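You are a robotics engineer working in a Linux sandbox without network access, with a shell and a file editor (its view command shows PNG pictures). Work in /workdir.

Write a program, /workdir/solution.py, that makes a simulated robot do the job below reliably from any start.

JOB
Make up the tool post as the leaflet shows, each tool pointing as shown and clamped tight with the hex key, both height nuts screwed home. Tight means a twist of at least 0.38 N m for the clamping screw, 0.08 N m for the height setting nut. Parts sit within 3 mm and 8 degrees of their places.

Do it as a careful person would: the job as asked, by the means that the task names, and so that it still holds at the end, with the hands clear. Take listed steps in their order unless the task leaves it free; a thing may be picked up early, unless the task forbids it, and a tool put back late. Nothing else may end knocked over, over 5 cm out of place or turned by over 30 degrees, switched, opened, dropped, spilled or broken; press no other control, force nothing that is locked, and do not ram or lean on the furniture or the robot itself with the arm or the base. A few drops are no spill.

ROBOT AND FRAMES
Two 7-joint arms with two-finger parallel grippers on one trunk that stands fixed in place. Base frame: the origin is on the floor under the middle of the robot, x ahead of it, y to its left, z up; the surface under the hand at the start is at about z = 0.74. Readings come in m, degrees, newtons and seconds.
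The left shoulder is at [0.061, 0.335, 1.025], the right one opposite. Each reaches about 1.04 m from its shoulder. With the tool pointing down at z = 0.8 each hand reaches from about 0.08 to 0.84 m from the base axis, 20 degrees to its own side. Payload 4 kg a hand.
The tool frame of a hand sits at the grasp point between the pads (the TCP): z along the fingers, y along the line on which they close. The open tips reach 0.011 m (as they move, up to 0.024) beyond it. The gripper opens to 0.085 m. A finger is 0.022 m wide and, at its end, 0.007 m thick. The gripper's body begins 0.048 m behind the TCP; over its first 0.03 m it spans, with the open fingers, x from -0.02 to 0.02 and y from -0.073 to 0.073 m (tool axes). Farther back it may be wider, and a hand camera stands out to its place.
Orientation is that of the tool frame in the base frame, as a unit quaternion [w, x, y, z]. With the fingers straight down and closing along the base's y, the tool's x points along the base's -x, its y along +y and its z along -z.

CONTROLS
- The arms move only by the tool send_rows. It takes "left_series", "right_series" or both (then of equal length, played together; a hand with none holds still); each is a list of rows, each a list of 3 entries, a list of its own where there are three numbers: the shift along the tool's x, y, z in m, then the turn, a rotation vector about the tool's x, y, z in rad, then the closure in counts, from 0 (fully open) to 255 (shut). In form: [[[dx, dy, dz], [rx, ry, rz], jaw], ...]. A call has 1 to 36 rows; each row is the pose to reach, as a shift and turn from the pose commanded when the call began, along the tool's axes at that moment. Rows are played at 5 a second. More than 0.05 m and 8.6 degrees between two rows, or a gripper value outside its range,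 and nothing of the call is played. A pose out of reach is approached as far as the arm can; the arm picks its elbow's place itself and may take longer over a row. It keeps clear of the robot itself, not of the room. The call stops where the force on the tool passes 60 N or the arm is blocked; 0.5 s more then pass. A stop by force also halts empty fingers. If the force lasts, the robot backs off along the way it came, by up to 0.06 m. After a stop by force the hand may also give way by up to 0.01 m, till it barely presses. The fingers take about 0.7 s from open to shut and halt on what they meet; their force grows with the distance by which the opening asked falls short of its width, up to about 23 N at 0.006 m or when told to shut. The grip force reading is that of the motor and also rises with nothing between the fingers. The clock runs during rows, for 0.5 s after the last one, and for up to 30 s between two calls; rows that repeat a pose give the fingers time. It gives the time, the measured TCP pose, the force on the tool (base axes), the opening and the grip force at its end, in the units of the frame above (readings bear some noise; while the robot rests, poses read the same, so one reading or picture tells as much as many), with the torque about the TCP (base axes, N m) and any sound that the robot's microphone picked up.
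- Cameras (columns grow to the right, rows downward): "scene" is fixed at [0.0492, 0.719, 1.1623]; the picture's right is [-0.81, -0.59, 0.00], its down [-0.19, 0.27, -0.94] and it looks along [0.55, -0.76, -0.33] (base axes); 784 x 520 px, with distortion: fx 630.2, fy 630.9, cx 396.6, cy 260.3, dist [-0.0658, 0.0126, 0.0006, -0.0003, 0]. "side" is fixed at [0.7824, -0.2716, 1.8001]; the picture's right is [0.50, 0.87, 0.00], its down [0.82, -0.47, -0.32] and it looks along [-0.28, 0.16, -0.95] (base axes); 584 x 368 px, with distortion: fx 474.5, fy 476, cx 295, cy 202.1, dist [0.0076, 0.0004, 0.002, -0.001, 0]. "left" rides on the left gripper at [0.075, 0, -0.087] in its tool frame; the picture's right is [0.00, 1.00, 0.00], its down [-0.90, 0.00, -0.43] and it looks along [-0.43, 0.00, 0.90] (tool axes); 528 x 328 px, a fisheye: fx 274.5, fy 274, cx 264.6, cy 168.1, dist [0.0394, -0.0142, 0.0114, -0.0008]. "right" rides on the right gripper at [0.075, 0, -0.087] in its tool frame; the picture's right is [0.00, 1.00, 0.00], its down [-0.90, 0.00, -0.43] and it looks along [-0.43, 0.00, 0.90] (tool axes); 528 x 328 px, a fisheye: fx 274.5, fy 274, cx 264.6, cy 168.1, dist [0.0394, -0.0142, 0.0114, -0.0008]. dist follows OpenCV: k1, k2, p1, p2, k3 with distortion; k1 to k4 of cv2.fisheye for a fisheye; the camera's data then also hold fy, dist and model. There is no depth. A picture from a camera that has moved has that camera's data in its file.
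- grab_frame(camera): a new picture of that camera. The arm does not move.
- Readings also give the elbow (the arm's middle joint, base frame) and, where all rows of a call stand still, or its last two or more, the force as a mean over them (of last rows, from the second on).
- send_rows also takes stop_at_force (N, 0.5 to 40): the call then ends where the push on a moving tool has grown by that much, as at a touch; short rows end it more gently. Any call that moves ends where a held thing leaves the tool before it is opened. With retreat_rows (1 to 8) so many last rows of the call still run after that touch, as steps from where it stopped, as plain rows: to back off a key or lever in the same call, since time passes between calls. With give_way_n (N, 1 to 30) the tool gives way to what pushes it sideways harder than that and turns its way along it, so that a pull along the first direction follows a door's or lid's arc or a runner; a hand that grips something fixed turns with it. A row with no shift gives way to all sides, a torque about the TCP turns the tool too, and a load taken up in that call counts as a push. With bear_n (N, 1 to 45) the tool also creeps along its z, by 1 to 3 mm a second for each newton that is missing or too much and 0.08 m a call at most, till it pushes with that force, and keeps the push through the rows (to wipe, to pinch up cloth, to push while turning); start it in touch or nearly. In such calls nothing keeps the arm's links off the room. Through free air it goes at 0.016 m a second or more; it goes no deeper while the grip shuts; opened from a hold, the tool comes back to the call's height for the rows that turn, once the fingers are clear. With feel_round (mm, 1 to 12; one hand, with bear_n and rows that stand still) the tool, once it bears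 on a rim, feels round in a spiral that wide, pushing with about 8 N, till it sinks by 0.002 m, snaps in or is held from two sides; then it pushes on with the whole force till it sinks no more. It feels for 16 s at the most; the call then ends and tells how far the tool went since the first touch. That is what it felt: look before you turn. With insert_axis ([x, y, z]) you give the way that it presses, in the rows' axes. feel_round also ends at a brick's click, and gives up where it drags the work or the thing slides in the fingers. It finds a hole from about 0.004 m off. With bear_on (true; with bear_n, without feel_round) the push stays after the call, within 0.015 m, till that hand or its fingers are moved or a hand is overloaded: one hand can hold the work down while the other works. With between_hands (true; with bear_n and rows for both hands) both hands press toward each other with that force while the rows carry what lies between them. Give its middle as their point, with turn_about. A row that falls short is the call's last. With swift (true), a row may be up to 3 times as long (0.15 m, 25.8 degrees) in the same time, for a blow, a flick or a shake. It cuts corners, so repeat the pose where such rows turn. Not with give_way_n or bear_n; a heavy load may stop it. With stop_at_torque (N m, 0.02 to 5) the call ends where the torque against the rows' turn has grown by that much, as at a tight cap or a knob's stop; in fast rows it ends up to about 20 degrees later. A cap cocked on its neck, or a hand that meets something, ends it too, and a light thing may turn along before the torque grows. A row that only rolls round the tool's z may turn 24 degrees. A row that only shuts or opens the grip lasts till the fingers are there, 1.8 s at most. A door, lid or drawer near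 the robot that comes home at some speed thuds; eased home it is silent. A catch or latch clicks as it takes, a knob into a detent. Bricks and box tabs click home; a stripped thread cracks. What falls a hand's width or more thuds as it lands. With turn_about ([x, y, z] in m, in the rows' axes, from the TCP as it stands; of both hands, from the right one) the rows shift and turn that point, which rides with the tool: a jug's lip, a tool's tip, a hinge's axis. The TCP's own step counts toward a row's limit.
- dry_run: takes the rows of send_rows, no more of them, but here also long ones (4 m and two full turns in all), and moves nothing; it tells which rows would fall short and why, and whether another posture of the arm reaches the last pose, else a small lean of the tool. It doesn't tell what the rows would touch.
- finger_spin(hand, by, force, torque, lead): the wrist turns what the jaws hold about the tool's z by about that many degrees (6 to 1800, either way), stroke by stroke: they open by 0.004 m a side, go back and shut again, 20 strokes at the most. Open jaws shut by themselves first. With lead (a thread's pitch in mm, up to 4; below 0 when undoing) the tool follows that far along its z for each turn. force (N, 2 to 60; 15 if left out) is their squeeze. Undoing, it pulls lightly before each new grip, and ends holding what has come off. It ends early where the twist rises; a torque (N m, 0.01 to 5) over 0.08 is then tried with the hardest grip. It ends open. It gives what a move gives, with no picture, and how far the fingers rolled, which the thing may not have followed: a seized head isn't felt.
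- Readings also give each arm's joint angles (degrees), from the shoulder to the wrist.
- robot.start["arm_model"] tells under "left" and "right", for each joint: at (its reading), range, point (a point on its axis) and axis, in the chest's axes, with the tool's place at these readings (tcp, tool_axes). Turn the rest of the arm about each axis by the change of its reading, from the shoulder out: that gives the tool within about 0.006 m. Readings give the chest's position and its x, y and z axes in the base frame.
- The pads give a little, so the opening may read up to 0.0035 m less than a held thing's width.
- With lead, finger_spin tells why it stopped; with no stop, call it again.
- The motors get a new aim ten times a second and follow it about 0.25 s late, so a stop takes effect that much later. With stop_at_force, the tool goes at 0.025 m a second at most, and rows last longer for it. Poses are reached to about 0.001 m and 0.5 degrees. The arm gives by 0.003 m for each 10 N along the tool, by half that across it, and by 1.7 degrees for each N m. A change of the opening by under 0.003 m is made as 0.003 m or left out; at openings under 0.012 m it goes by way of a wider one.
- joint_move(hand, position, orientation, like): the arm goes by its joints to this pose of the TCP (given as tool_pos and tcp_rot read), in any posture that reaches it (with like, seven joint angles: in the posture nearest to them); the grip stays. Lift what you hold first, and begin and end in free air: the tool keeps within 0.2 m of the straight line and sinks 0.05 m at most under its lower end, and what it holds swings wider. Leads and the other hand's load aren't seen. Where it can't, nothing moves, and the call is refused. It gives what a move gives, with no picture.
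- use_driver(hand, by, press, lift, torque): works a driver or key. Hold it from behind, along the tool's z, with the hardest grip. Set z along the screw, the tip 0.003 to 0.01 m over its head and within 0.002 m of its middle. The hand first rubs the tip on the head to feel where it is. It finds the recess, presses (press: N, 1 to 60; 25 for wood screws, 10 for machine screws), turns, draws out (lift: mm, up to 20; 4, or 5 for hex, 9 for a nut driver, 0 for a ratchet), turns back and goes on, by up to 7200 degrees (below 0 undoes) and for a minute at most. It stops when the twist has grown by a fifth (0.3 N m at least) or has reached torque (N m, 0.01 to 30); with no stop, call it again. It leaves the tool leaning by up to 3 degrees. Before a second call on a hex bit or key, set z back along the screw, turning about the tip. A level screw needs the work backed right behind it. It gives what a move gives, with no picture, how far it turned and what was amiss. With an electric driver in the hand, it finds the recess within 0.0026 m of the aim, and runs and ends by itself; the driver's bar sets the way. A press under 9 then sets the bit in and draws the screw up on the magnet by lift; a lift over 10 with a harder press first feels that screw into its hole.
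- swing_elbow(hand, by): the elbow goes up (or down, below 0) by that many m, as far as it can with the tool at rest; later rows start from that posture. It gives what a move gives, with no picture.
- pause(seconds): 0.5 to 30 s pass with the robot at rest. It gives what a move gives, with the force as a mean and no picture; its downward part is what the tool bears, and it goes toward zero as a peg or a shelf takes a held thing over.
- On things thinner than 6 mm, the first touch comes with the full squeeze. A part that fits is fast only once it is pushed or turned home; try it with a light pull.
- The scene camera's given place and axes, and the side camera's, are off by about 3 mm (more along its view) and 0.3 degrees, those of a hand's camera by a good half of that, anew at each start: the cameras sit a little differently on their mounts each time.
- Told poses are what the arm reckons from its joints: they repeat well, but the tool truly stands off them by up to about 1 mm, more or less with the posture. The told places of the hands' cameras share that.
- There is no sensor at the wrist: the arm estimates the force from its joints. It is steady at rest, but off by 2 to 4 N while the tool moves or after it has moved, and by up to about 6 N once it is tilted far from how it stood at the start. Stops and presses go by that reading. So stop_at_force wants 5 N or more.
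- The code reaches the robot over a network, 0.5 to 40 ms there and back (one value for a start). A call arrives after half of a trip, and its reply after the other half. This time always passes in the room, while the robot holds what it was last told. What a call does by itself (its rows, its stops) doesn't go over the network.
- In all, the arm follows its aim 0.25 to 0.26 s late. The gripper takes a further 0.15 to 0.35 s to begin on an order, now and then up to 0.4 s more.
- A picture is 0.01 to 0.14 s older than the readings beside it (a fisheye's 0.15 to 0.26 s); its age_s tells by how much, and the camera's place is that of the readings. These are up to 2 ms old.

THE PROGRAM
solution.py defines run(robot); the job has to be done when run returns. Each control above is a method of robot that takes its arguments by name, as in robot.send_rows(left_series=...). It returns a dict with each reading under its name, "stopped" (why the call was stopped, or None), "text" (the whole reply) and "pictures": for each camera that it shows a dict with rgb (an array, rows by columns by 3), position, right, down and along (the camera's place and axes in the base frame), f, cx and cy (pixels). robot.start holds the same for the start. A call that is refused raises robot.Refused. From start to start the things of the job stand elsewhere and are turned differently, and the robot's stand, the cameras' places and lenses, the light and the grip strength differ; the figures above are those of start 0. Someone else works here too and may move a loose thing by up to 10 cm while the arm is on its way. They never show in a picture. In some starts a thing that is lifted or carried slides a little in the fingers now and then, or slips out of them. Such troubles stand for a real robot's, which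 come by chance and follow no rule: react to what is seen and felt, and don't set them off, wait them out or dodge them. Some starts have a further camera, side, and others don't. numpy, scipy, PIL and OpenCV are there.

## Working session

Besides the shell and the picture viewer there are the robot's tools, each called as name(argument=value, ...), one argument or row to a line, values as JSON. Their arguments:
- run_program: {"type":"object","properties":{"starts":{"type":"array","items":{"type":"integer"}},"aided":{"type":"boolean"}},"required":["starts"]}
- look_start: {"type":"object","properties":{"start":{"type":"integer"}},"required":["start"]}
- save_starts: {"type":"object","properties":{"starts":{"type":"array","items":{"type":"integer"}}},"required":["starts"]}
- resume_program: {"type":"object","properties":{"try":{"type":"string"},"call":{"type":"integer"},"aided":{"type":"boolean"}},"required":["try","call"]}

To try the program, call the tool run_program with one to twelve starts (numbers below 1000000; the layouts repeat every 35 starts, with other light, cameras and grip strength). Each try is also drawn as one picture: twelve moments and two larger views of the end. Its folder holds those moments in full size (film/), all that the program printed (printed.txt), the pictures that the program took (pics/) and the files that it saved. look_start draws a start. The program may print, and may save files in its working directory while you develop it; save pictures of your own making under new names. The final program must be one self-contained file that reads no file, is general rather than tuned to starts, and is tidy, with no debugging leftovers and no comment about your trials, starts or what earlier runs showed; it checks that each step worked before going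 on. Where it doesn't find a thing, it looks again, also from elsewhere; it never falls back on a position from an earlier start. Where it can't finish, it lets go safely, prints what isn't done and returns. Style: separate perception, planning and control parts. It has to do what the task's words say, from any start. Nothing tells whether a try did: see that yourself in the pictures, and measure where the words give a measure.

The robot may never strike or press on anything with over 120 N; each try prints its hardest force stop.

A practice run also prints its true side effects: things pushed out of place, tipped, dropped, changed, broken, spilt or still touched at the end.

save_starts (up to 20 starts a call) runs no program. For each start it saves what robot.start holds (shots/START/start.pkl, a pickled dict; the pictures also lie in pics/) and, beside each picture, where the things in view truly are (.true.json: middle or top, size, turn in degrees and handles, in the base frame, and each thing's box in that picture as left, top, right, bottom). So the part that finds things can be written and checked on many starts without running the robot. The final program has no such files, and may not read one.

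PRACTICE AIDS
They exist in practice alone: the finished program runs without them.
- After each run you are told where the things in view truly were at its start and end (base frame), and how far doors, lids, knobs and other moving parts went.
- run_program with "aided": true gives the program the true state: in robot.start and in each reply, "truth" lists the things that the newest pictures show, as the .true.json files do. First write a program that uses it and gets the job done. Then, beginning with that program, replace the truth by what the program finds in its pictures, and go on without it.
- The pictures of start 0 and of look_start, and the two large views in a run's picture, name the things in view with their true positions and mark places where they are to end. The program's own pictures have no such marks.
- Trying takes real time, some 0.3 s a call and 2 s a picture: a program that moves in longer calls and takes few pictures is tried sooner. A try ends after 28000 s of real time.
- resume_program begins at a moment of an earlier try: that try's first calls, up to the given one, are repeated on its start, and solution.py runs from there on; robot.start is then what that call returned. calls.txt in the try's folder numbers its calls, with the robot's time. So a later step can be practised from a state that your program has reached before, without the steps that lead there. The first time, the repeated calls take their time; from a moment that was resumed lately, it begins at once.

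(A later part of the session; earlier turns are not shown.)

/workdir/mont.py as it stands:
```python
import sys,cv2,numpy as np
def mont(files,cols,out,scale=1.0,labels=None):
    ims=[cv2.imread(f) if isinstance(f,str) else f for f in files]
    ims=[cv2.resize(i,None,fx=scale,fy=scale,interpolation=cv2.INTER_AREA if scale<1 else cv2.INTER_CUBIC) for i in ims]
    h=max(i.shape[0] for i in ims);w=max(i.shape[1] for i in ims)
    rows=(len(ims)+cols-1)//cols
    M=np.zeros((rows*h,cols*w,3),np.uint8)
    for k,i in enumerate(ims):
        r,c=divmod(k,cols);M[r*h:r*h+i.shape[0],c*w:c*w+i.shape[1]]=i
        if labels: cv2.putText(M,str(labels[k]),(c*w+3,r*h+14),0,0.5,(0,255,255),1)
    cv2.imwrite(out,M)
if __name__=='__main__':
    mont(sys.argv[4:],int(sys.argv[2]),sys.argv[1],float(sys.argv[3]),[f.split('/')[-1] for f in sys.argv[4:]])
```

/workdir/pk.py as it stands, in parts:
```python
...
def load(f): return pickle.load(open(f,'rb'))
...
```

run_program(
  starts=[1,2,13,18,19,32,34],
)

```text
start 1: the program ran to its end; ended at 86 s after 60 calls; force stops 0; side effects: none; picture: runs/008_start1/film.png
truly, at the start (base frame, m): locking plunger middle [0.533, 0.098, 0.748], turned -109.0 degrees; cam spindle middle [0.704, -0.15, 0.762], turned 166.0 degrees; spare tool holder middle [0.649, -0.422, 0.768], turned 157.0 degrees; spare turning tool middle [0.749, -0.304, 0.746], turned -23.0 degrees; locking plunger middle [0.708, 0.161, 0.757], turned -17.0 degrees; cam spindle middle [0.635, 0.176, 0.771], turned 159.0 degrees; spare tool holder middle [0.438, 0.134, 0.768], turned -16.0 degrees; spare turning tool middle [0.492, 0.28, 0.755], turned -91.0 degrees; clamping screw middle [0.626, -0.216, 0.754], turned 159.0 degrees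; clamping screw middle [0.612, -0.287, 0.754], turned -121.0 degrees; height setting nut middle [0.449, -0.239, 0.755], turned 147.0 degrees; clamping screw middle [0.599, 0.203, 0.754], turned -29.0 degrees; clamping screw middle [0.615, 0.277, 0.754], turned -40.0 degrees; height setting nut middle [0.692, 0.344, 0.752], turned -170.0 degrees; large hex key middle [0.462, -0.041, 0.759], turned -111.0 degrees; hex key rest middle [0.462, -0.041, 0.748], turned -111.0 degrees
truly, at the end (base frame, m): locking plunger middle [0.533, 0.098, 0.748], turned -109.0 degrees; cam spindle middle [0.704, -0.15, 0.762], turned 166.0 degrees; spare tool holder middle [0.649, -0.422, 0.768], turned 157.0 degrees; spare turning tool middle [0.749, -0.304, 0.746], turned -23.0 degrees; locking plunger middle [0.708, 0.161, 0.757], turned -17.0 degrees; cam spindle middle [0.635, 0.176, 0.771], turned 159.0 degrees; spare tool holder middle [0.438, 0.134, 0.768], turned -16.0 degrees; spare turning tool middle [0.492, 0.28, 0.755], turned -91.0 degrees; clamping screw middle [0.626, -0.216, 0.754], turned 159.0 degrees; clamping screw middle [0.612, -0.287, 0.754], turned -121.0 degrees; height setting nut middle [0.449, -0.239, 0.755], turned 147.0 degrees; clamping screw middle [0.599, 0.203, 0.754], turned -29.0 degrees; clamping screw middle [0.615, 0.277, 0.754], turned -40.0 degrees; height setting nut middle [0.692, 0.344, 0.752], turned -170.0 degrees; first holder board middle [0.605, -0.265, 0.759], turned -90.0 degrees

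start 2: the program ran to its end; ended at 84 s after 60 calls; force stops 0; side effects: none; picture: runs/008_start2/film.png
truly, at the start (base frame, m): locking plunger middle [0.528, -0.249, 0.757], turned 73.0 degrees; cam spindle middle [0.676, -0.327, 0.75], turned -90.0 degrees; spare tool holder middle [0.496, -0.087, 0.768], turned 83.0 degrees; spare turning tool middle [0.467, -0.183, 0.746], turned -13.0 degrees; locking plunger middle [0.54, 0.389, 0.748], turned 61.0 degrees; cam spindle middle [0.578, 0.232, 0.773], turned 5.0 degrees; spare tool holder middle [0.653, 0.199, 0.777], turned 50.0 degrees; spare turning tool middle [0.462, 0.17, 0.746], turned -121.0 degrees; clamping screw middle [0.58, -0.22, 0.765], turned -90.0 degrees; clamping screw middle [0.599, -0.284, 0.754], turned 21.0 degrees; height setting nut middle [0.534, 0.073, 0.755], turned -27.0 degrees; clamping screw middle [0.634, 0.299, 0.754], turned 13.0 degrees; clamping screw middle [0.583, 0.369, 0.745], turned 66.0 degrees; height setting nut middle [0.484, 0.413, 0.755], turned -77.0 degrees; second holder board middle [0.602, 0.261, 0.759], turned -97.0 degrees; large hex key middle [0.459, 0.053, 0.759], turned -87.0 degrees
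truly, at the end (base frame, m): locking plunger middle [0.528, -0.249, 0.757], turned 73.0 degrees; cam spindle middle [0.676, -0.327, 0.75], turned -90.0 degrees; spare tool holder middle [0.496, -0.087, 0.768], turned 83.0 degrees; spare turning tool middle [0.467, -0.183, 0.746], turned -13.0 degrees; locking plunger middle [0.54, 0.389, 0.748], turned 61.0 degrees; cam spindle middle [0.578, 0.232, 0.773], turned 5.0 degrees; spare tool holder middle [0.653, 0.199, 0.777], turned 50.0 degrees; spare turning tool middle [0.462, 0.17, 0.746], turned -121.0 degrees; clamping screw middle [0.58, -0.22, 0.765], turned -90.0 degrees; clamping screw middle [0.599, -0.284, 0.754], turned 21.0 degrees; height setting nut middle [0.534, 0.073, 0.755], turned -27.0 degrees; clamping screw middle [0.634, 0.299, 0.754], turned 13.0 degrees; clamping screw middle [0.583, 0.369, 0.745], turned 66.0 degrees; height setting nut middle [0.484, 0.413, 0.755], turned -77.0 degrees; second holder board middle [0.602, 0.261, 0.759], turned -97.0 degrees; yellow duster middle [0.568, -0.695, 0.759], its own corners [[0.672, -0.774, 0.756], [0.605, -0.677, 0.743], [0.565, -0.538, 0.741], [0.485, -0.783, 0.741]], 35% lying open

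start 13: the program ran to its end; ended at 94 s after 64 calls; force stops 0; side effects: none; picture: runs/008_start13/film.png
truly, at the start (base frame, m): locking plunger middle [0.56, 0.12, 0.748], turned 106.0 degrees; cam spindle middle [0.471, -0.207, 0.762], turned 35.0 degrees; spare tool holder middle [0.508, -0.348, 0.757], turned -86.0 degrees; spare turning tool middle [0.659, -0.276, 0.755], turned 87.0 degrees; locking plunger middle [0.652, 0.3, 0.757], turned 82.0 degrees; cam spindle middle [0.628, 0.226, 0.771], turned 81.0 degrees; spare tool holder middle [0.444, 0.253, 0.768], turned 85.0 degrees; spare turning tool middle [0.567, 0.42, 0.746], turned -1.0 degrees; clamping screw middle [0.598, -0.163, 0.754], turned 42.0 degrees; clamping screw middle [0.61, -0.228, 0.754], turned -170.0 degrees; height setting nut middle [0.426, -0.2, 0.755], turned -164.0 degrees; clamping screw middle [0.58, 0.28, 0.765], turned -90.0 degrees; clamping screw middle [0.609, 0.338, 0.754], turned -98.0 degrees; height setting nut middle [0.455, 0.176, 0.752], turned 109.0 degrees; large hex key middle [0.486, 0.015, 0.759], turned -79.0 degrees; second holder board middle [0.605, 0.275, 0.759], turned -90.0 degrees
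truly, at the end (base frame, m): locking plunger middle [0.56, 0.12, 0.748], turned 106.0 degrees; cam spindle middle [0.471, -0.207, 0.762], turned 35.0 degrees; spare tool holder middle [0.508, -0.348, 0.757], turned -86.0 degrees; spare turning tool middle [0.659, -0.276, 0.755], turned 87.0 degrees; locking plunger middle [0.652, 0.3, 0.757], turned 82.0 degrees; cam spindle middle [0.628, 0.226, 0.771], turned 81.0 degrees; spare tool holder middle [0.444, 0.253, 0.768], turned 85.0 degrees; spare turning tool middle [0.567, 0.42, 0.746], turned -1.0 degrees; clamping screw middle [0.598, -0.163, 0.754], turned 42.0 degrees; clamping screw middle [0.61, -0.228, 0.754], turned -170.0 degrees; height setting nut middle [0.426, -0.2, 0.755], turned -164.0 degrees; clamping screw middle [0.58, 0.28, 0.765], turned -90.0 degrees; clamping screw middle [0.609, 0.338, 0.754], turned -98.0 degrees; height setting nut middle [0.455, 0.176, 0.752], turned 109.0 degrees; second holder board middle [0.605, 0.275, 0.759], turned -90.0 degrees; yellow duster middle [0.568, -0.695, 0.759], its own corners [[0.671, -0.775, 0.756], [0.604, -0.677, 0.743], [0.565, -0.539, 0.741], [0.485, -0.784, 0.741]], 35% lying open

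start 18: the program ran to its end; ended at 95 s after 66 calls; force stops 0; side effects: none; picture: runs/008_start18/film.png
truly, at the start (base frame, m): locking plunger middle [0.699, -0.287, 0.757], turned 72.0 degrees; cam spindle middle [0.497, -0.063, 0.762], turned -99.0 degrees; spare tool holder middle [0.597, -0.372, 0.768], turned 43.0 degrees; spare turning tool middle [0.79, -0.281, 0.754], turned 139.0 degrees; locking plunger middle [0.747, 0.16, 0.748], turned -118.0 degrees; cam spindle middle [0.653, 0.242, 0.771], turned 164.0 degrees; spare tool holder middle [0.717, 0.385, 0.774], turned -30.0 degrees; spare turning tool middle [0.556, 0.161, 0.746], turned 89.0 degrees; clamping screw middle [0.673, -0.197, 0.754], turned 134.0 degrees; clamping screw middle [0.62, -0.269, 0.754], turned -11.0 degrees; height setting nut middle [0.729, -0.158, 0.764], turned -41.0 degrees; clamping screw middle [0.63, 0.28, 0.765], turned -90.0 degrees; clamping screw middle [0.667, 0.29, 0.754], turned 78.0 degrees; height setting nut middle [0.567, 0.398, 0.752], turned -87.0 degrees; large hex key middle [0.527, 0.064, 0.759], turned -95.0 degrees; hex key rest middle [0.527, 0.064, 0.748], turned -95.0 degrees
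truly, at the end (base frame, m): locking plunger middle [0.699, -0.287, 0.757], turned 72.0 degrees; cam spindle middle [0.497, -0.063, 0.762], turned -99.0 degrees; spare tool holder middle [0.597, -0.372, 0.768], turned 43.0 degrees; spare turning tool middle [0.79, -0.281, 0.754], turned 139.0 degrees; locking plunger middle [0.747, 0.16, 0.748], turned -118.0 degrees; cam spindle middle [0.653, 0.242, 0.771], turned 164.0 degrees; spare tool holder middle [0.717, 0.385, 0.774], turned -30.0 degrees; spare turning tool middle [0.556, 0.161, 0.746], turned 89.0 degrees; clamping screw middle [0.673, -0.197, 0.754], turned 134.0 degrees; clamping screw middle [0.62, -0.269, 0.754], turned -11.0 degrees; height setting nut middle [0.729, -0.158, 0.764], turned -41.0 degrees; clamping screw middle [0.63, 0.28, 0.765], turned -90.0 degrees; clamping screw middle [0.667, 0.29, 0.754], turned 78.0 degrees; height setting nut middle [0.567, 0.398, 0.752], turned -87.0 degrees

start 19: the program ran to its end; ended at 78 s after 60 calls; force stops 0; side effects: none; picture: runs/008_start19/film.png
truly, at the start (base frame, m): locking plunger middle [0.539, -0.022, 0.748], turned -7.0 degrees; cam spindle middle [0.65, -0.055, 0.762], turned 68.0 degrees; spare tool holder middle [0.809, -0.058, 0.775], turned 52.0 degrees; spare turning tool middle [0.571, -0.201, 0.753], turned 94.0 degrees; locking plunger middle [0.751, 0.199, 0.748], turned -105.0 degrees; cam spindle middle [0.734, 0.304, 0.771], turned -41.0 degrees; spare tool holder middle [0.566, 0.184, 0.768], turned -84.0 degrees; spare turning tool middle [0.577, 0.304, 0.746], turned 2.0 degrees; clamping screw middle [0.684, -0.16, 0.765], turned -92.0 degrees; clamping screw middle [0.694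, -0.244, 0.751], turned -55.0 degrees; height setting nut middle [0.548, -0.125, 0.755], turned 0.0 degrees; clamping screw middle [0.68, 0.33, 0.765], turned -90.0 degrees; clamping screw middle [0.716, 0.388, 0.754], turned -15.0 degrees; height setting nut middle [0.777, 0.245, 0.764], turned 93.0 degrees; large hex key middle [0.58, 0.08, 0.759], turned -90.0 degrees; hex key rest middle [0.58, 0.08, 0.748], turned -90.0 degrees
truly, at the end (base frame, m): locking plunger middle [0.539, -0.022, 0.748], turned -7.0 degrees; cam spindle middle [0.65, -0.055, 0.762], turned 68.0 degrees; spare tool holder middle [0.809, -0.058, 0.775], turned 52.0 degrees; spare turning tool middle [0.571, -0.201, 0.753], turned 94.0 degrees; locking plunger middle [0.751, 0.199, 0.748], turned -105.0 degrees; cam spindle middle [0.734, 0.304, 0.771], turned -41.0 degrees; spare tool holder middle [0.566, 0.184, 0.768], turned -84.0 degrees; spare turning tool middle [0.577, 0.304, 0.746], turned 2.0 degrees; clamping screw middle [0.684, -0.16, 0.765], turned -92.0 degrees; clamping screw middle [0.694, -0.244, 0.751], turned -55.0 degrees; height setting nut middle [0.548, -0.125, 0.755], turned 0.0 degrees; clamping screw middle [0.68, 0.33, 0.765], turned -90.0 degrees; clamping screw middle [0.716, 0.388, 0.754], turned -15.0 degrees; height setting nut middle [0.777, 0.245, 0.764], turned 93.0 degrees

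start 32: the program ran to its end; ended at 87 s after 64 calls; force stops 0; side effects: none; picture: runs/008_start32/film.png
truly, at the start (base frame, m): locking plunger middle [0.557, -0.181, 0.748], turned -174.0 degrees; cam spindle middle [0.682, -0.373, 0.762], turned -174.0 degrees; spare tool holder middle [0.447, -0.286, 0.777], turned -26.0 degrees; spare turning tool middle [0.484, -0.422, 0.752], turned 120.0 degrees; locking plunger middle [0.444, 0.052, 0.748], turned 124.0 degrees; cam spindle middle [0.53, 0.125, 0.773], turned -90.0 degrees; spare tool holder middle [0.394, 0.22, 0.768], turned -179.0 degrees; spare turning tool middle [0.653, 0.258, 0.755], turned 156.0 degrees; clamping screw middle [0.567, -0.302, 0.754], turned 73.0 degrees; clamping screw middle [0.547, -0.403, 0.751], turned -73.0 degrees; height setting nut middle [0.5, -0.187, 0.755], turned 102.0 degrees; clamping screw middle [0.53, 0.18, 0.765], turned -90.0 degrees; clamping screw middle [0.545, 0.239, 0.754], turned -88.0 degrees; height setting nut middle [0.442, 0.124, 0.764], turned -15.0 degrees; second holder board middle [0.555, 0.175, 0.759], turned -90.0 degrees; large hex key middle [0.42, -0.057, 0.759], turned -74.0 degrees
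truly, at the end (base frame, m): locking plunger middle [0.557, -0.181, 0.748], turned -174.0 degrees; cam spindle middle [0.682, -0.373, 0.762], turned -174.0 degrees; spare tool holder middle [0.447, -0.286, 0.777], turned -26.0 degrees; spare turning tool middle [0.484, -0.422, 0.752], turned 120.0 degrees; locking plunger middle [0.444, 0.052, 0.748], turned 124.0 degrees; cam spindle middle [0.53, 0.125, 0.773], turned -90.0 degrees; spare tool holder middle [0.394, 0.22, 0.768], turned -179.0 degrees; spare turning tool middle [0.653, 0.258, 0.755], turned 156.0 degrees; clamping screw middle [0.567, -0.302, 0.754], turned 73.0 degrees; clamping screw middle [0.547, -0.403, 0.751], turned -73.0 degrees; height setting nut middle [0.5, -0.187, 0.755], turned 102.0 degrees; clamping screw middle [0.53, 0.18, 0.765], turned -90.0 degrees; clamping screw middle [0.545, 0.239, 0.754], turned -88.0 degrees; height setting nut middle [0.442, 0.124, 0.764], turned -15.0 degrees; first holder board middle [0.555, -0.315, 0.759], turned -90.0 degrees

start 34: the program ran to its end; ended at 92 s after 64 calls; force stops 0; side effects: none; picture: runs/008_start34/film.png
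truly, at the start (base frame, m): locking plunger middle [0.609, -0.137, 0.748], turned 135.0 degrees; cam spindle middle [0.797, -0.354, 0.75], turned 108.0 degrees; spare tool holder middle [0.756, -0.196, 0.768], turned -104.0 degrees; spare turning tool middle [0.713, -0.295, 0.755], turned 59.0 degrees; locking plunger middle [0.794, -0.116, 0.748], turned 113.0 degrees; cam spindle middle [0.63, 0.125, 0.773], turned -90.0 degrees; spare tool holder middle [0.79, 0.075, 0.772], turned 177.0 degrees; spare turning tool middle [0.514, 0.164, 0.746], turned -99.0 degrees; clamping screw middle [0.63, -0.32, 0.765], turned -90.0 degrees; clamping screw middle [0.623, -0.426, 0.745], turned -161.0 degrees; height setting nut middle [0.679, -0.447, 0.755], turned 86.0 degrees; clamping screw middle [0.684, 0.175, 0.754], turned -74.0 degrees; clamping screw middle [0.66, 0.206, 0.754], turned -116.0 degrees; height setting nut middle [0.724, 0.21, 0.764], turned 168.0 degrees; first holder board middle [0.655, -0.315, 0.759], turned -90.0 degrees; large hex key middle [0.51, -0.061, 0.759], turned -96.0 degrees
truly, at the end (base frame, m): locking plunger middle [0.609, -0.137, 0.748], turned 135.0 degrees; cam spindle middle [0.797, -0.354, 0.75], turned 108.0 degrees; spare tool holder middle [0.756, -0.196, 0.768], turned -104.0 degrees; spare turning tool middle [0.713, -0.295, 0.755], turned 59.0 degrees; locking plunger middle [0.794, -0.116, 0.748], turned 113.0 degrees; cam spindle middle [0.63, 0.125, 0.773], turned -90.0 degrees; spare tool holder middle [0.79, 0.075, 0.772], turned 177.0 degrees; spare turning tool middle [0.514, 0.164, 0.746], turned -99.0 degrees; clamping screw middle [0.63, -0.32, 0.765], turned -90.0 degrees; clamping screw middle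 [0.623, -0.426, 0.745], turned -161.0 degrees; height setting nut middle [0.679, -0.447, 0.755], turned 86.0 degrees; clamping screw middle [0.684, 0.175, 0.754], turned -74.0 degrees; clamping screw middle [0.66, 0.206, 0.754], turned -116.0 degrees; height setting nut middle [0.724, 0.21, 0.764], turned 168.0 degrees
```

```bash
cd /workdir; ls runs; python3 - <<'E'
exec(open('dev.py').read())
ims=[];lab=[]
for d in sorted(glob.glob('runs/00[78]_*')):
    for f in sorted(glob.glob(d+'/s0*.pkl')):
        D=pickle.load(open(f,'rb'))
        if D['name']=='leaflet': ims.append(cv2.rotate(D['pic']['rgb'][50:270,130:400,::-1].copy(),cv2.ROTATE_180)); lab.append(d[9:])
mont(ims,5,'v/a.png',1.1,lab)
E
```

```text
003_start0
004_start0
005_start0
006_start0
007_start21
007_start7
008_start1
008_start13
008_start18
008_start19
008_start2
008_start32
008_start34
```

View /workdir/v/a.png

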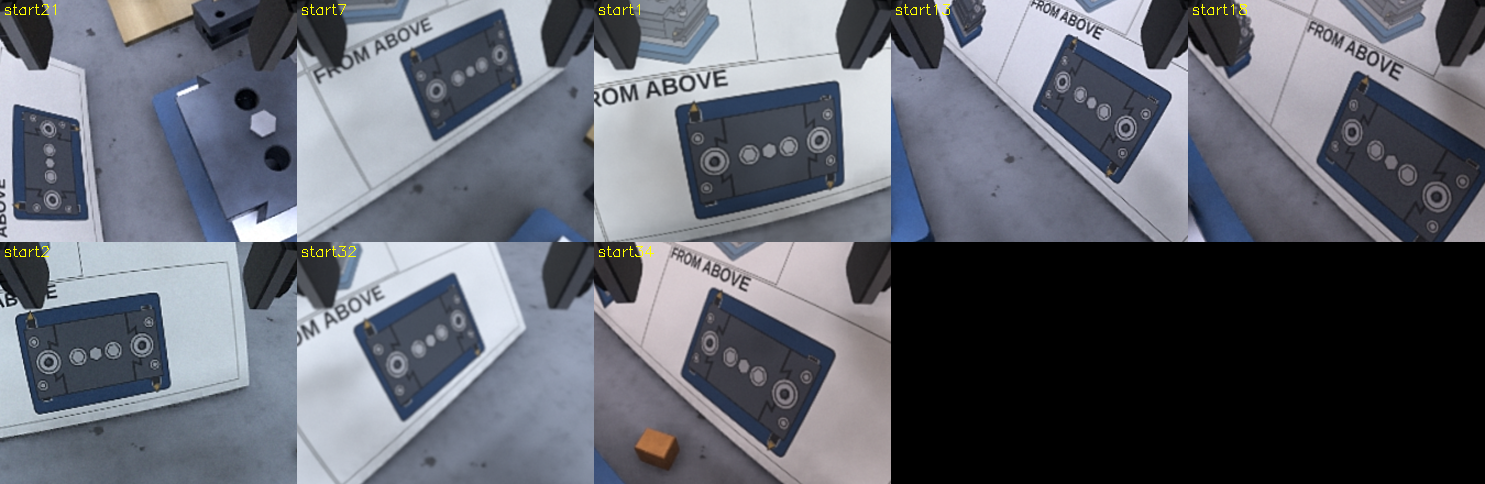

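```bash
cd /workdir && ls -la . src v | head -120 && cat build.sh devhooks.py && wc -l src/*.py
```

```text
.:
total 128
drwxr-xr-x  9 agent agent  4096 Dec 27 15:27 .
drwxr-xr-x 22 root  root   4096 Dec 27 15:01 ..
drwxr-xr-x  2 agent agent  4096 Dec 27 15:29 __pycache__
-rwxr-xr-x  1 agent agent   234 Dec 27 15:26 build.sh
-rw-r--r--  1 agent agent  2076 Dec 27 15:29 dev.py
-rw-r--r--  1 agent agent   718 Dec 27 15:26 devhooks.py
-rw-r--r--  1 agent agent  1753 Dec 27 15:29 exp.py
-rw-r--r--  1 agent agent   750 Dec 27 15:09 mont.py
-rw-r--r--  1 agent agent   278 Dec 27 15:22 mountL0.pkl
drwxr-xr-x  2 agent agent  4096 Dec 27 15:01 pics
-rw-r--r--  1 agent agent   344 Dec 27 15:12 pk.py
drwxr-xr-x 15 agent agent  4096 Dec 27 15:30 runs
-rw-r--r--  1 agent agent  2415 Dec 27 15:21 shapefit.py
-rw-r--r--  1 agent agent  2255 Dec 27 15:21 shapes_dev.py
drwxr-xr-x 37 agent agent  4096 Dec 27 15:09 shots
-rw-r--r--  1 agent agent 34380 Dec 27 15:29 solution.py
drwxr-xr-x  2 agent agent  4096 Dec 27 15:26 src
drwxr-xr-x  3 agent agent  4096 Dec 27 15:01 start0
-rw-r--r--  1 agent agent   816 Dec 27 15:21 t1.py
-rw-r--r--  1 agent agent  2042 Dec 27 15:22 t2.py
-rw-r--r--  1 agent agent  1161 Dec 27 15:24 t3.py
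-rw-r--r--  1 agent agent   731 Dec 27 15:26 t4.py
-rw-r--r--  1 agent agent   529 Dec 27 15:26 t5.py
drwxr-xr-x  2 agent agent  4096 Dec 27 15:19 v

src:
total 60
drwxr-xr-x 2 agent agent 4096 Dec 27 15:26 .
drwxr-xr-x 9 agent agent 4096 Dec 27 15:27 ..
-rw-r--r-- 1 agent agent 2254 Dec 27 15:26 00_head.py
-rw-r--r-- 1 agent agent 6973 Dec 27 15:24 10_solids.py
-rw-r--r-- 1 agent agent 5285 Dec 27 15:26 12_shapes.py
-rw-r--r-- 1 agent agent 9503 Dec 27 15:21 20_view.py
-rw-r--r-- 1 agent agent  968 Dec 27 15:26 25_coarse.py
-rw-r--r-- 1 agent agent 3623 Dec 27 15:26 40_reach.py
-rw-r--r-- 1 agent agent 3303 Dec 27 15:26 60_arm.py
-rw-r--r-- 1 agent agent 4076 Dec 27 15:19 base0.py
-rw-r--r-- 1 agent agent 2366 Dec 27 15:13 cam.py

v:
total 2980
drwxr-xr-x 2 agent agent    4096 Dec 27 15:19 .
drwxr-xr-x 9 agent agent    4096 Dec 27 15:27 ..
-rw-r--r-- 1 agent agent  879226 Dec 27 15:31 a.png
-rw-r--r-- 1 agent agent 2159264 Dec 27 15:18 b.png
#!/bin/bash
# usage: build.sh [exp file]  -> solution.py
cd /workdir
if [ -n "$1" ]; then cat src/[0-9]*.py devhooks.py $1 > solution.py; else cat src/[0-9]*.py > solution.py; fi
python3 -m py_compile solution.py && wc -l solution.py

import pickle, time
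np.set_printoptions(precision=4, suppress=True, linewidth=160)
_look, _call = Arm.look, Arm.call
SHOTS = []
def look(self, name=''):
    pic = self.robot.grab_frame(camera=self.side)['pictures'][self.side]
    pickle.dump({'pic': pic, 'side': self.side, 'T': self.T, 'width': self.width, 'name': name, 'mount': self.mount}, open('s%03d.pkl' % len(SHOTS), 'wb'))
    SHOTS.append(name)
    return self.view(pic)
def call(self, control, **a):
    r = _call(self, control, **a)
    ex = [l for l in r['text'].split('\n') if not l.startswith(('left_', 'right_', 'chest', 't:')) and 'joints allow' not in l]
    if ex: print('  #', r.get('t'), control, ex)
    return r
Arm.look, Arm.call = look, call
   93 src/00_head.py
  142 src/10_solids.py
   97 src/12_shapes.py
  205 src/20_view.py
   23 src/25_coarse.py
   68 src/40_reach.py
   91 src/60_arm.py
   80 src/base0.py
   50 src/cam.py
  849 total
```

```bash
cd /workdir && cat src/00_head.py src/10_solids.py src/12_shapes.py
```

```text
"""Make up the quick-change tool post as its leaflet shows.

Sections: geometry, shapes of the things, perception, planning, control, and the job itself.
Lengths are in metres (the shape tables in millimetres), angles in degrees, poses are 4 x 4 matrices.
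"""
import functools
import itertools
import math

import cv2
import numpy as np
from scipy import ndimage
from scipy.spatial import ConvexHull
from scipy.spatial.transform import Rotation

# ======================================================================================================
# Geometry
# ======================================================================================================

MM = 0.001
X, Y, Z = np.eye(3)


def unit(v):
    v = np.asarray(v, float)
    return v / (np.linalg.norm(v, axis=-1, keepdims=True) + 1e-12)


def spin(vector):
    """Rotation matrix of a rotation vector in radians."""
    return cv2.Rodrigues(np.array(vector, float))[0]


def rotvec(matrix):
    return Rotation.from_matrix(matrix).as_rotvec()


def rot(axis, degrees):
    return spin(unit(axis) * math.radians(degrees))


def swing(a, b):
    """Rotation vector of the shortest turn from direction a to direction b."""
    c = np.cross(a, b)
    return unit(c) * math.atan2(np.linalg.norm(c), np.dot(a, b))


def angle(a, b):
    return math.degrees(math.acos(np.clip(unit(a) @ unit(b), -1, 1)))


def wrap(degrees):
    return (degrees + 180) % 360 - 180


def pose(position=(0, 0, 0), rotation=np.eye(3)):
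    T = np.eye(4)
    T[:3, :3], T[:3, 3] = rotation, position
    return T


def inverse(T):
    return pose(-T[:3, :3].T @ T[:3, 3], T[:3, :3].T)


def apply(T, points):
    return np.asarray(points, float) @ T[:3, :3].T + T[:3, 3]


def shifted(T, shift):
    return pose(T[:3, 3] + shift, T[:3, :3])


def turned(T, rotation, about):
    """The pose T after a turn about a fixed point."""
    return pose(about + rotation @ (T[:3, 3] - about), rotation @ T[:3, :3])


def frame(z, y):
    """Rotation with the given z axis and a y axis as near to y as can be."""
    z = unit(z)
    x = unit(np.cross(y, z))
    return np.c_[x, np.cross(z, x), z]


def heading(v):
    return math.degrees(math.atan2(v[1], v[0]))


def level(degrees):
    return rot(Z, degrees) @ X


# ======================================================================================================
# Shapes
# ======================================================================================================

class Solid:
    """A convex piece, given by its corners in millimetres."""

    def __init__(self, corners):
        self.corners = np.array(corners, float) * MM
        self.hull = ConvexHull(self.corners)
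        _, first = np.unique(np.round(self.hull.equations, 5) + 0.0, axis=0, return_index=True)
        self.planes = self.hull.equations[first]

    def depth(self, points):
        """Signed distance, positive outside (a lower bound near the corners)."""
        return (points @ self.planes[:, :3].T + self.planes[:, 3]).max(-1)

    def edges(self, step):
        """Points on the edges, with their tangents."""
        points, tangents = [], []
        for i, corners in enumerate(self.hull.simplices):
            for k, j in enumerate(self.hull.neighbors[i]):
                if j > i and self.hull.equations[i, :3] @ self.hull.equations[j, :3] < 0.999:
                    a, b = self.corners[np.delete(corners, k)]
                    n = max(1, round(np.linalg.norm(b - a) / step))
                    points.append(a + np.outer((np.arange(n) + 0.5) / n, b - a))
                    tangents.append(np.tile(unit(b - a), (n, 1)))
        return np.vstack(points), np.vstack(tangents)

    def skin(self, step):
        """Points spread over the surface."""
        points = []
        for a, b, c in self.corners[self.hull.simplices]:
            n = math.ceil(max(np.linalg.norm(b - a), np.linalg.norm(c - a), np.linalg.norm(c - b)) / step * 1.5)
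            i, j = np.nonzero(np.add.outer(np.arange(n + 1), np.arange(n + 1)) <= n)
            points.append(a + np.outer(i / n, b - a) + np.outer(j / n, c - a))
        return np.vstack([self.corners, thin(np.vstack(points), step)])


class Round(Solid):
    """An upright cylinder."""

    def __init__(self, diameter, z0, z1, x=0.0, y=0.0):
        super().__init__([(*p, z) for p in polygon(16, diameter, x, y) for z in (z0, z1)])
        self.middle, self.radius, self.ends = np.array([x, y, 0]) * MM, diameter / 2 * MM, (z0 * MM, z1 * MM)

    def depth(self, points):
        radial = np.linalg.norm(points[..., :2] - self.middle[:2], axis=-1) - self.radius
        return np.maximum(radial, np.maximum(self.ends[0] - points[..., 2], points[..., 2] - self.ends[1]))

    def edges(self, step):
        n = max(12, round(2 * math.pi * self.radius / step))
        out = np.array([level(360 * k / n) for k in range(n)])
        return (np.vstack([self.middle + out * self.radius + z * Z for z in self.ends]),
                np.tile(np.cross(Z, out), (2, 1)))

    def outline(self, eye, step):
        """Points on the two lines where the wall turns away from the eye."""
        to_eye = (eye - self.middle)[:2]
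        reach = np.linalg.norm(to_eye)
        if reach < 1.5 * self.radius:
            return np.zeros((0, 3))
        n = max(1, round((self.ends[1] - self.ends[0]) / step))
        heights = self.ends[0] + (np.arange(n) + 0.5) / n * (self.ends[1] - self.ends[0])
        a = math.atan2(to_eye[1], to_eye[0]) + np.array([[-1], [1]]) * math.acos(self.radius / reach)
        return self.middle + np.stack(np.broadcast_arrays(self.radius * np.cos(a), self.radius * np.sin(a), heights),
                                      -1).reshape(-1, 3)


def thin(points, step):
    return points[np.unique(np.floor(points / step + 0.37).astype(int), axis=0, return_index=True)[1]]


def polygon(n, diameter, x=0.0, y=0.0):
    return [(x + diameter / 2 * math.cos(2 * math.pi * k / n), y + diameter / 2 * math.sin(2 * math.pi * k / n))
            for k in range(n)]


def prism(outline, z0, z1):
    return Solid([(x, y, z) for x, y in outline for z in (z0, z1)])


def box(x0, x1, y0, y1, z0, z1):
    return Solid(list(itertools.product((x0, x1), (y0, y1), (z0, z1))))


def hexagon(across_flats, z0, z1):
    return prism(polygon(6, across_flats / math.cos(math.pi / 6)), z0, z1)


class Shape:
    """A thing made of convex pieces, less some holes, with the edges that a camera may see of it."""

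    def __init__(self, name, solids, holes=(), step=1.5, skin_step=3.0):
        self.name, self.solids, self.holes, self.step = name, solids, holes, step * MM
        self.planes = np.zeros((len(solids), max(len(s.planes) for s in solids), 4))
        for i, s in enumerate(solids):
            self.planes[i] = np.resize(s.planes, self.planes.shape[1:])
        self.corners = np.vstack([s.corners for s in solids])
        self.middle = (self.corners.min(0) + self.corners.max(0)) / 2
        self.radius = np.linalg.norm(self.corners - self.middle, axis=1).max()
        points, tangents = (np.vstack(v) for v in zip(*[s.edges(self.step) for s in [*solids, *holes]]))
        keep = np.flatnonzero(self._creased(points, tangents))
        keep = keep[np.unique(np.round(points[keep] / (0.6 * self.step)), axis=0, return_index=True)[1]]
        self.edge_points, self.edge_tangents = points[keep], tangents[keep]
        skin = np.vstack([s.skin(skin_step * MM) for s in solids])
        self.skin = skin[self.depth(skin) > -0.4 * MM]

    def _creased(self, points, tangents):
        """Which points lie on a real edge, and not on the seam between two pieces."""
        u = unit(np.cross(tangents, [0.31, 0.53, 0.79]))
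        a = np.linspace(0, 2 * math.pi, 24, endpoint=False)[:, None, None]
        ring = points + 0.3 * MM * (np.cos(a) * u + np.sin(a) * np.cross(tangents, u))
        filled = self.depth(ring) < 0
        for hole in self.holes:
            filled &= hole.depth(ring) > 0
        share = filled.mean(0)
        return (share > 0.05) & (share < 0.95) & (abs(share - 0.5) > 0.07)

    def depth(self, points):
        return np.min([s.depth(points) for s in self.solids], 0)

    def hides(self, points, eye):
        """Which points this shape hides from the eye (all in the shape's frame)."""
        normals, offsets = self.planes[..., :3].astype(np.float32), self.planes[..., 3:].astype(np.float32)
        points = (points + 0.4 * MM * unit(eye - points)).astype(np.float32)
        slope = normals @ (eye.astype(np.float32) - points).T
        slope[slope == 0] = 1e-12
        t = -(normals @ points.T + offsets) / slope
        enter = (t * (slope < 0)).max(1).clip(0)
        leave = np.where(slope > 0, t, np.float32(1)).min(1).clip(None, 1)
        return (enter < leave).any(0)

    def edges(self, eye):
        """The edge points and their tangents that the eye sees (all in the shape's frame)."""
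        walls = [s.outline(eye, self.step) for s in self.solids if isinstance(s, Round)]
        points = np.vstack([self.edge_points, *walls])
        tangents = np.vstack([self.edge_tangents, np.tile(Z, (len(points) - len(self.edge_points), 1))])
        seen = ~self.hides(points, eye)
        return points[seen], tangents[seen]


BOTH = (1, -1)
BLOCK_TOP, HOLDER_HEIGHT, BOARD_TOP = 76, 37.5, 9

# The block: x runs along the tools, the dovetails are at +y and -y, z = 0 is the bench.
BLOCK = Shape('block', [
    prism([(a * x, b * y) for a in BOTH for b in BOTH for x, y in ((60, 80), (55, 85))], 0, 14),
    box(-37.7, 37.7, -69.8, 69.8, 14, 30), box(-41.9, 41.9, -41.9, 41.9, 30, BLOCK_TOP), hexagon(14.8, BLOCK_TOP, 83),
    *[prism([(-16.4, s * 41.9), (16.4, s * 41.9), (22.5, s * 50.9), (-22.5, s * 50.9)], 30, BLOCK_TOP) for s in BOTH]],
    [*[Round(15, 56, BLOCK_TOP, 0, s * 21) for s in BOTH],
     *[box(-8.3, 8.3, s * 30, s * 50.9, 45.7, 62.3) for s in BOTH]], step=3, skin_step=4)

# The holder: the groove is at -x, the slot for the tool at +x.
STUD_X, HOLE_X, HOLE_Y, SLOT_FLOOR = -4, 8.5, 26, 8.7
HOLDER = Shape('holder', [
    box(-8.4, 0, -42, 42, 0, HOLDER_HEIGHT), box(0, 17.5, -42, 42, 0, SLOT_FLOOR),
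    box(0, 17.5, -42, 42, 23.7, HOLDER_HEIGHT), Round(7.3, HOLDER_HEIGHT, 55, STUD_X),
    *[prism([(-17.5, s * 17.6), (-8.4, s * 23.5), (-8.4, s * 42), (-17.5, s * 42)], 0, HOLDER_HEIGHT) for s in BOTH]],
    [Round(8.5, 30, HOLDER_HEIGHT, HOLE_X, s * HOLE_Y) for s in BOTH], step=2)

# The tool: its point is at +x, with the gold insert on top.
TOOL = Shape('tool', [box(-54, 43.5, -5.9, 5.9, 0, 11.9), prism([(43.5, -5.9), (43.5, 5.9), (53.5, 0)], 0, 11.9)],
             step=2)
PLUNGER = Shape('plunger', [box(-9.9, 9.9, -7.9, 7.9, 0, 15.9)])
SPINDLE = Shape('spindle', [Round(13.9, 0, 28), Round(21.9, 28, 32), hexagon(13.9, 32, 44)])
SCREW = Shape('screw', [Round(7.3, 0, 20), Round(12.7, 20, 28)], [Round(6.6, 24, 28)], step=1.2)
NUT = Shape('nut', [Round(28, 0, 3), Round(15, 3, 19), Round(21.5, 19, 31)], [Round(8.8, 0, 31)])


def hex_bar(*stations):
    """Pieces of a hexagonal bar that lies in the x-z plane, through stations (x, z, its direction there)."""
    rings = [[(x - r * math.sin(math.radians(a)), y, z + r * math.cos(math.radians(a))) for r, y in polygon(6, 6.9)]
             for x, z, a in stations]
    return [Solid(a + b) for a, b in zip(rings, rings[1:])]


# The hex key: the long arm runs up z from its tip, the short arm along +x.
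KEY = Shape('key', hex_bar((0, 0, 90), (0, 82.5, 90), (1.2, 87, 60), (4.5, 90.3, 30), (9, 91.5, 0), (32.5, 91.5, 0)),
            step=2, skin_step=2.5)
REST = Shape('rest', [box(-65, 65, -35, 35, 0, 8), *[box(x - 4, x + 4, -30, 30, 8, 16) for x in (-42.3, 42.3)]],
             step=3, skin_step=4)

SOCKETS = ((-50, 24, 39, 15), (5, 16.5, 31, 8.5), (55, 16.5, 31, 8.5))    # y, diameter, top, bore
SOCKET_X = -25


def board_shape(side):
    cradles = [box(x - 3, x + 3, side * (20 + y0), side * (20 + y1), z0, z1) for x in (30, 90)
               for y0, y1, z0, z1 in ((-10.5, 10.5, BOARD_TOP, 15), (-10.5, -6.5, 15, 18), (6.5, 10.5, 15, 18))]
    return Shape('board', [box(-115, 115, -85, 85, 0, BOARD_TOP), *cradles,
                           *[Round(d, BOARD_TOP, top, SOCKET_X, side * y) for y, d, top, _ in SOCKETS]],
                 [Round(bore, BOARD_TOP, top, SOCKET_X, side * y) for y, _, top, bore in SOCKETS], step=3, skin_step=4)


BOARDS = {side: board_shape(side) for side in BOTH}

# The leaflet stands on its lower edge and leans back, towards +x.
LEAFLET_UP = rot(Y, 32) @ Z
LEAFLET = Shape('leaflet', [Solid([up * LEAFLET_UP + y * Y + back * X
                                   for up in (0, 305) for y in (-215, 215) for back in (0, 1.5)])], step=6, skin_step=8)
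LEAFLET_STAND = Shape('stand', [Solid([(x, y, z) for y in (-170, 170) for x, z in ((5, 0), (170, 0), (90, 130))])],
                      step=20, skin_step=8)


def tip_reach(width):
    """How far the finger tips stand beyond the TCP at an opening (both in millimetres)."""
    return math.sqrt(57.5 ** 2 - (width / 2 - 5.5) ** 2) - 33


def pad_solids(width):
    tip = tip_reach(width)
    return [box(-11, 11, s * width / 2, s * (width / 2 + 7), tip - 37.5, tip) for s in BOTH]


@functools.cache
def hand_shape(width):
    """The gripper, its camera and the wrist in the tool frame, at an opening in whole millimetres."""
    h, tip = width / 2, tip_reach(width)
    backs = [box(-10, 10, s * (h + 7), s * (h + 14), tip - 37.5, tip - 3.5) for s in BOTH]
    links = [Solid([(a * x, s * y, z) for a in BOTH for x, y, z in (
        (15, h, tip - 36), (15, h + 15, tip - 34), (15, h + 36, tip - 39), (19, 69 + h / 7, -62),
        (20, 69 + h / 7, -92), (20, 6, -62), (20, 6, -92))]) for s in BOTH]
    return Shape('hand', [*pad_solids(width), *backs, *links, box(-20, 20, -40, 40, -104, -46), Round(80, -150, -102),
                          box(-58, -30, -22, 22, -121, -82), box(36, 97, -16, 16, -126, -82),
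                          box(30, 82, -48, 48, -175, -142), Round(96, -350, -150)], step=50, skin_step=12)


@functools.cache
def finger_screen(width):
    """The fingers, a little enlarged, as they stand in their camera's way."""
    h, tip = width / 2, tip_reach(width)
    return Shape('fingers', [solid for s in BOTH for solid in (
        box(-12, 12, s * (h + 0.3), s * (h + 15), tip - 38, tip + 1),
        Solid([(a * x, s * y, z) for a in BOTH for x, y, z in (
            (16, h - 1, tip - 34), (16, h + 16, tip - 31), (17, h + 39, tip - 37), (21, 78, -62), (21, 5, -62))]))],
        step=50, skin_step=50)
```

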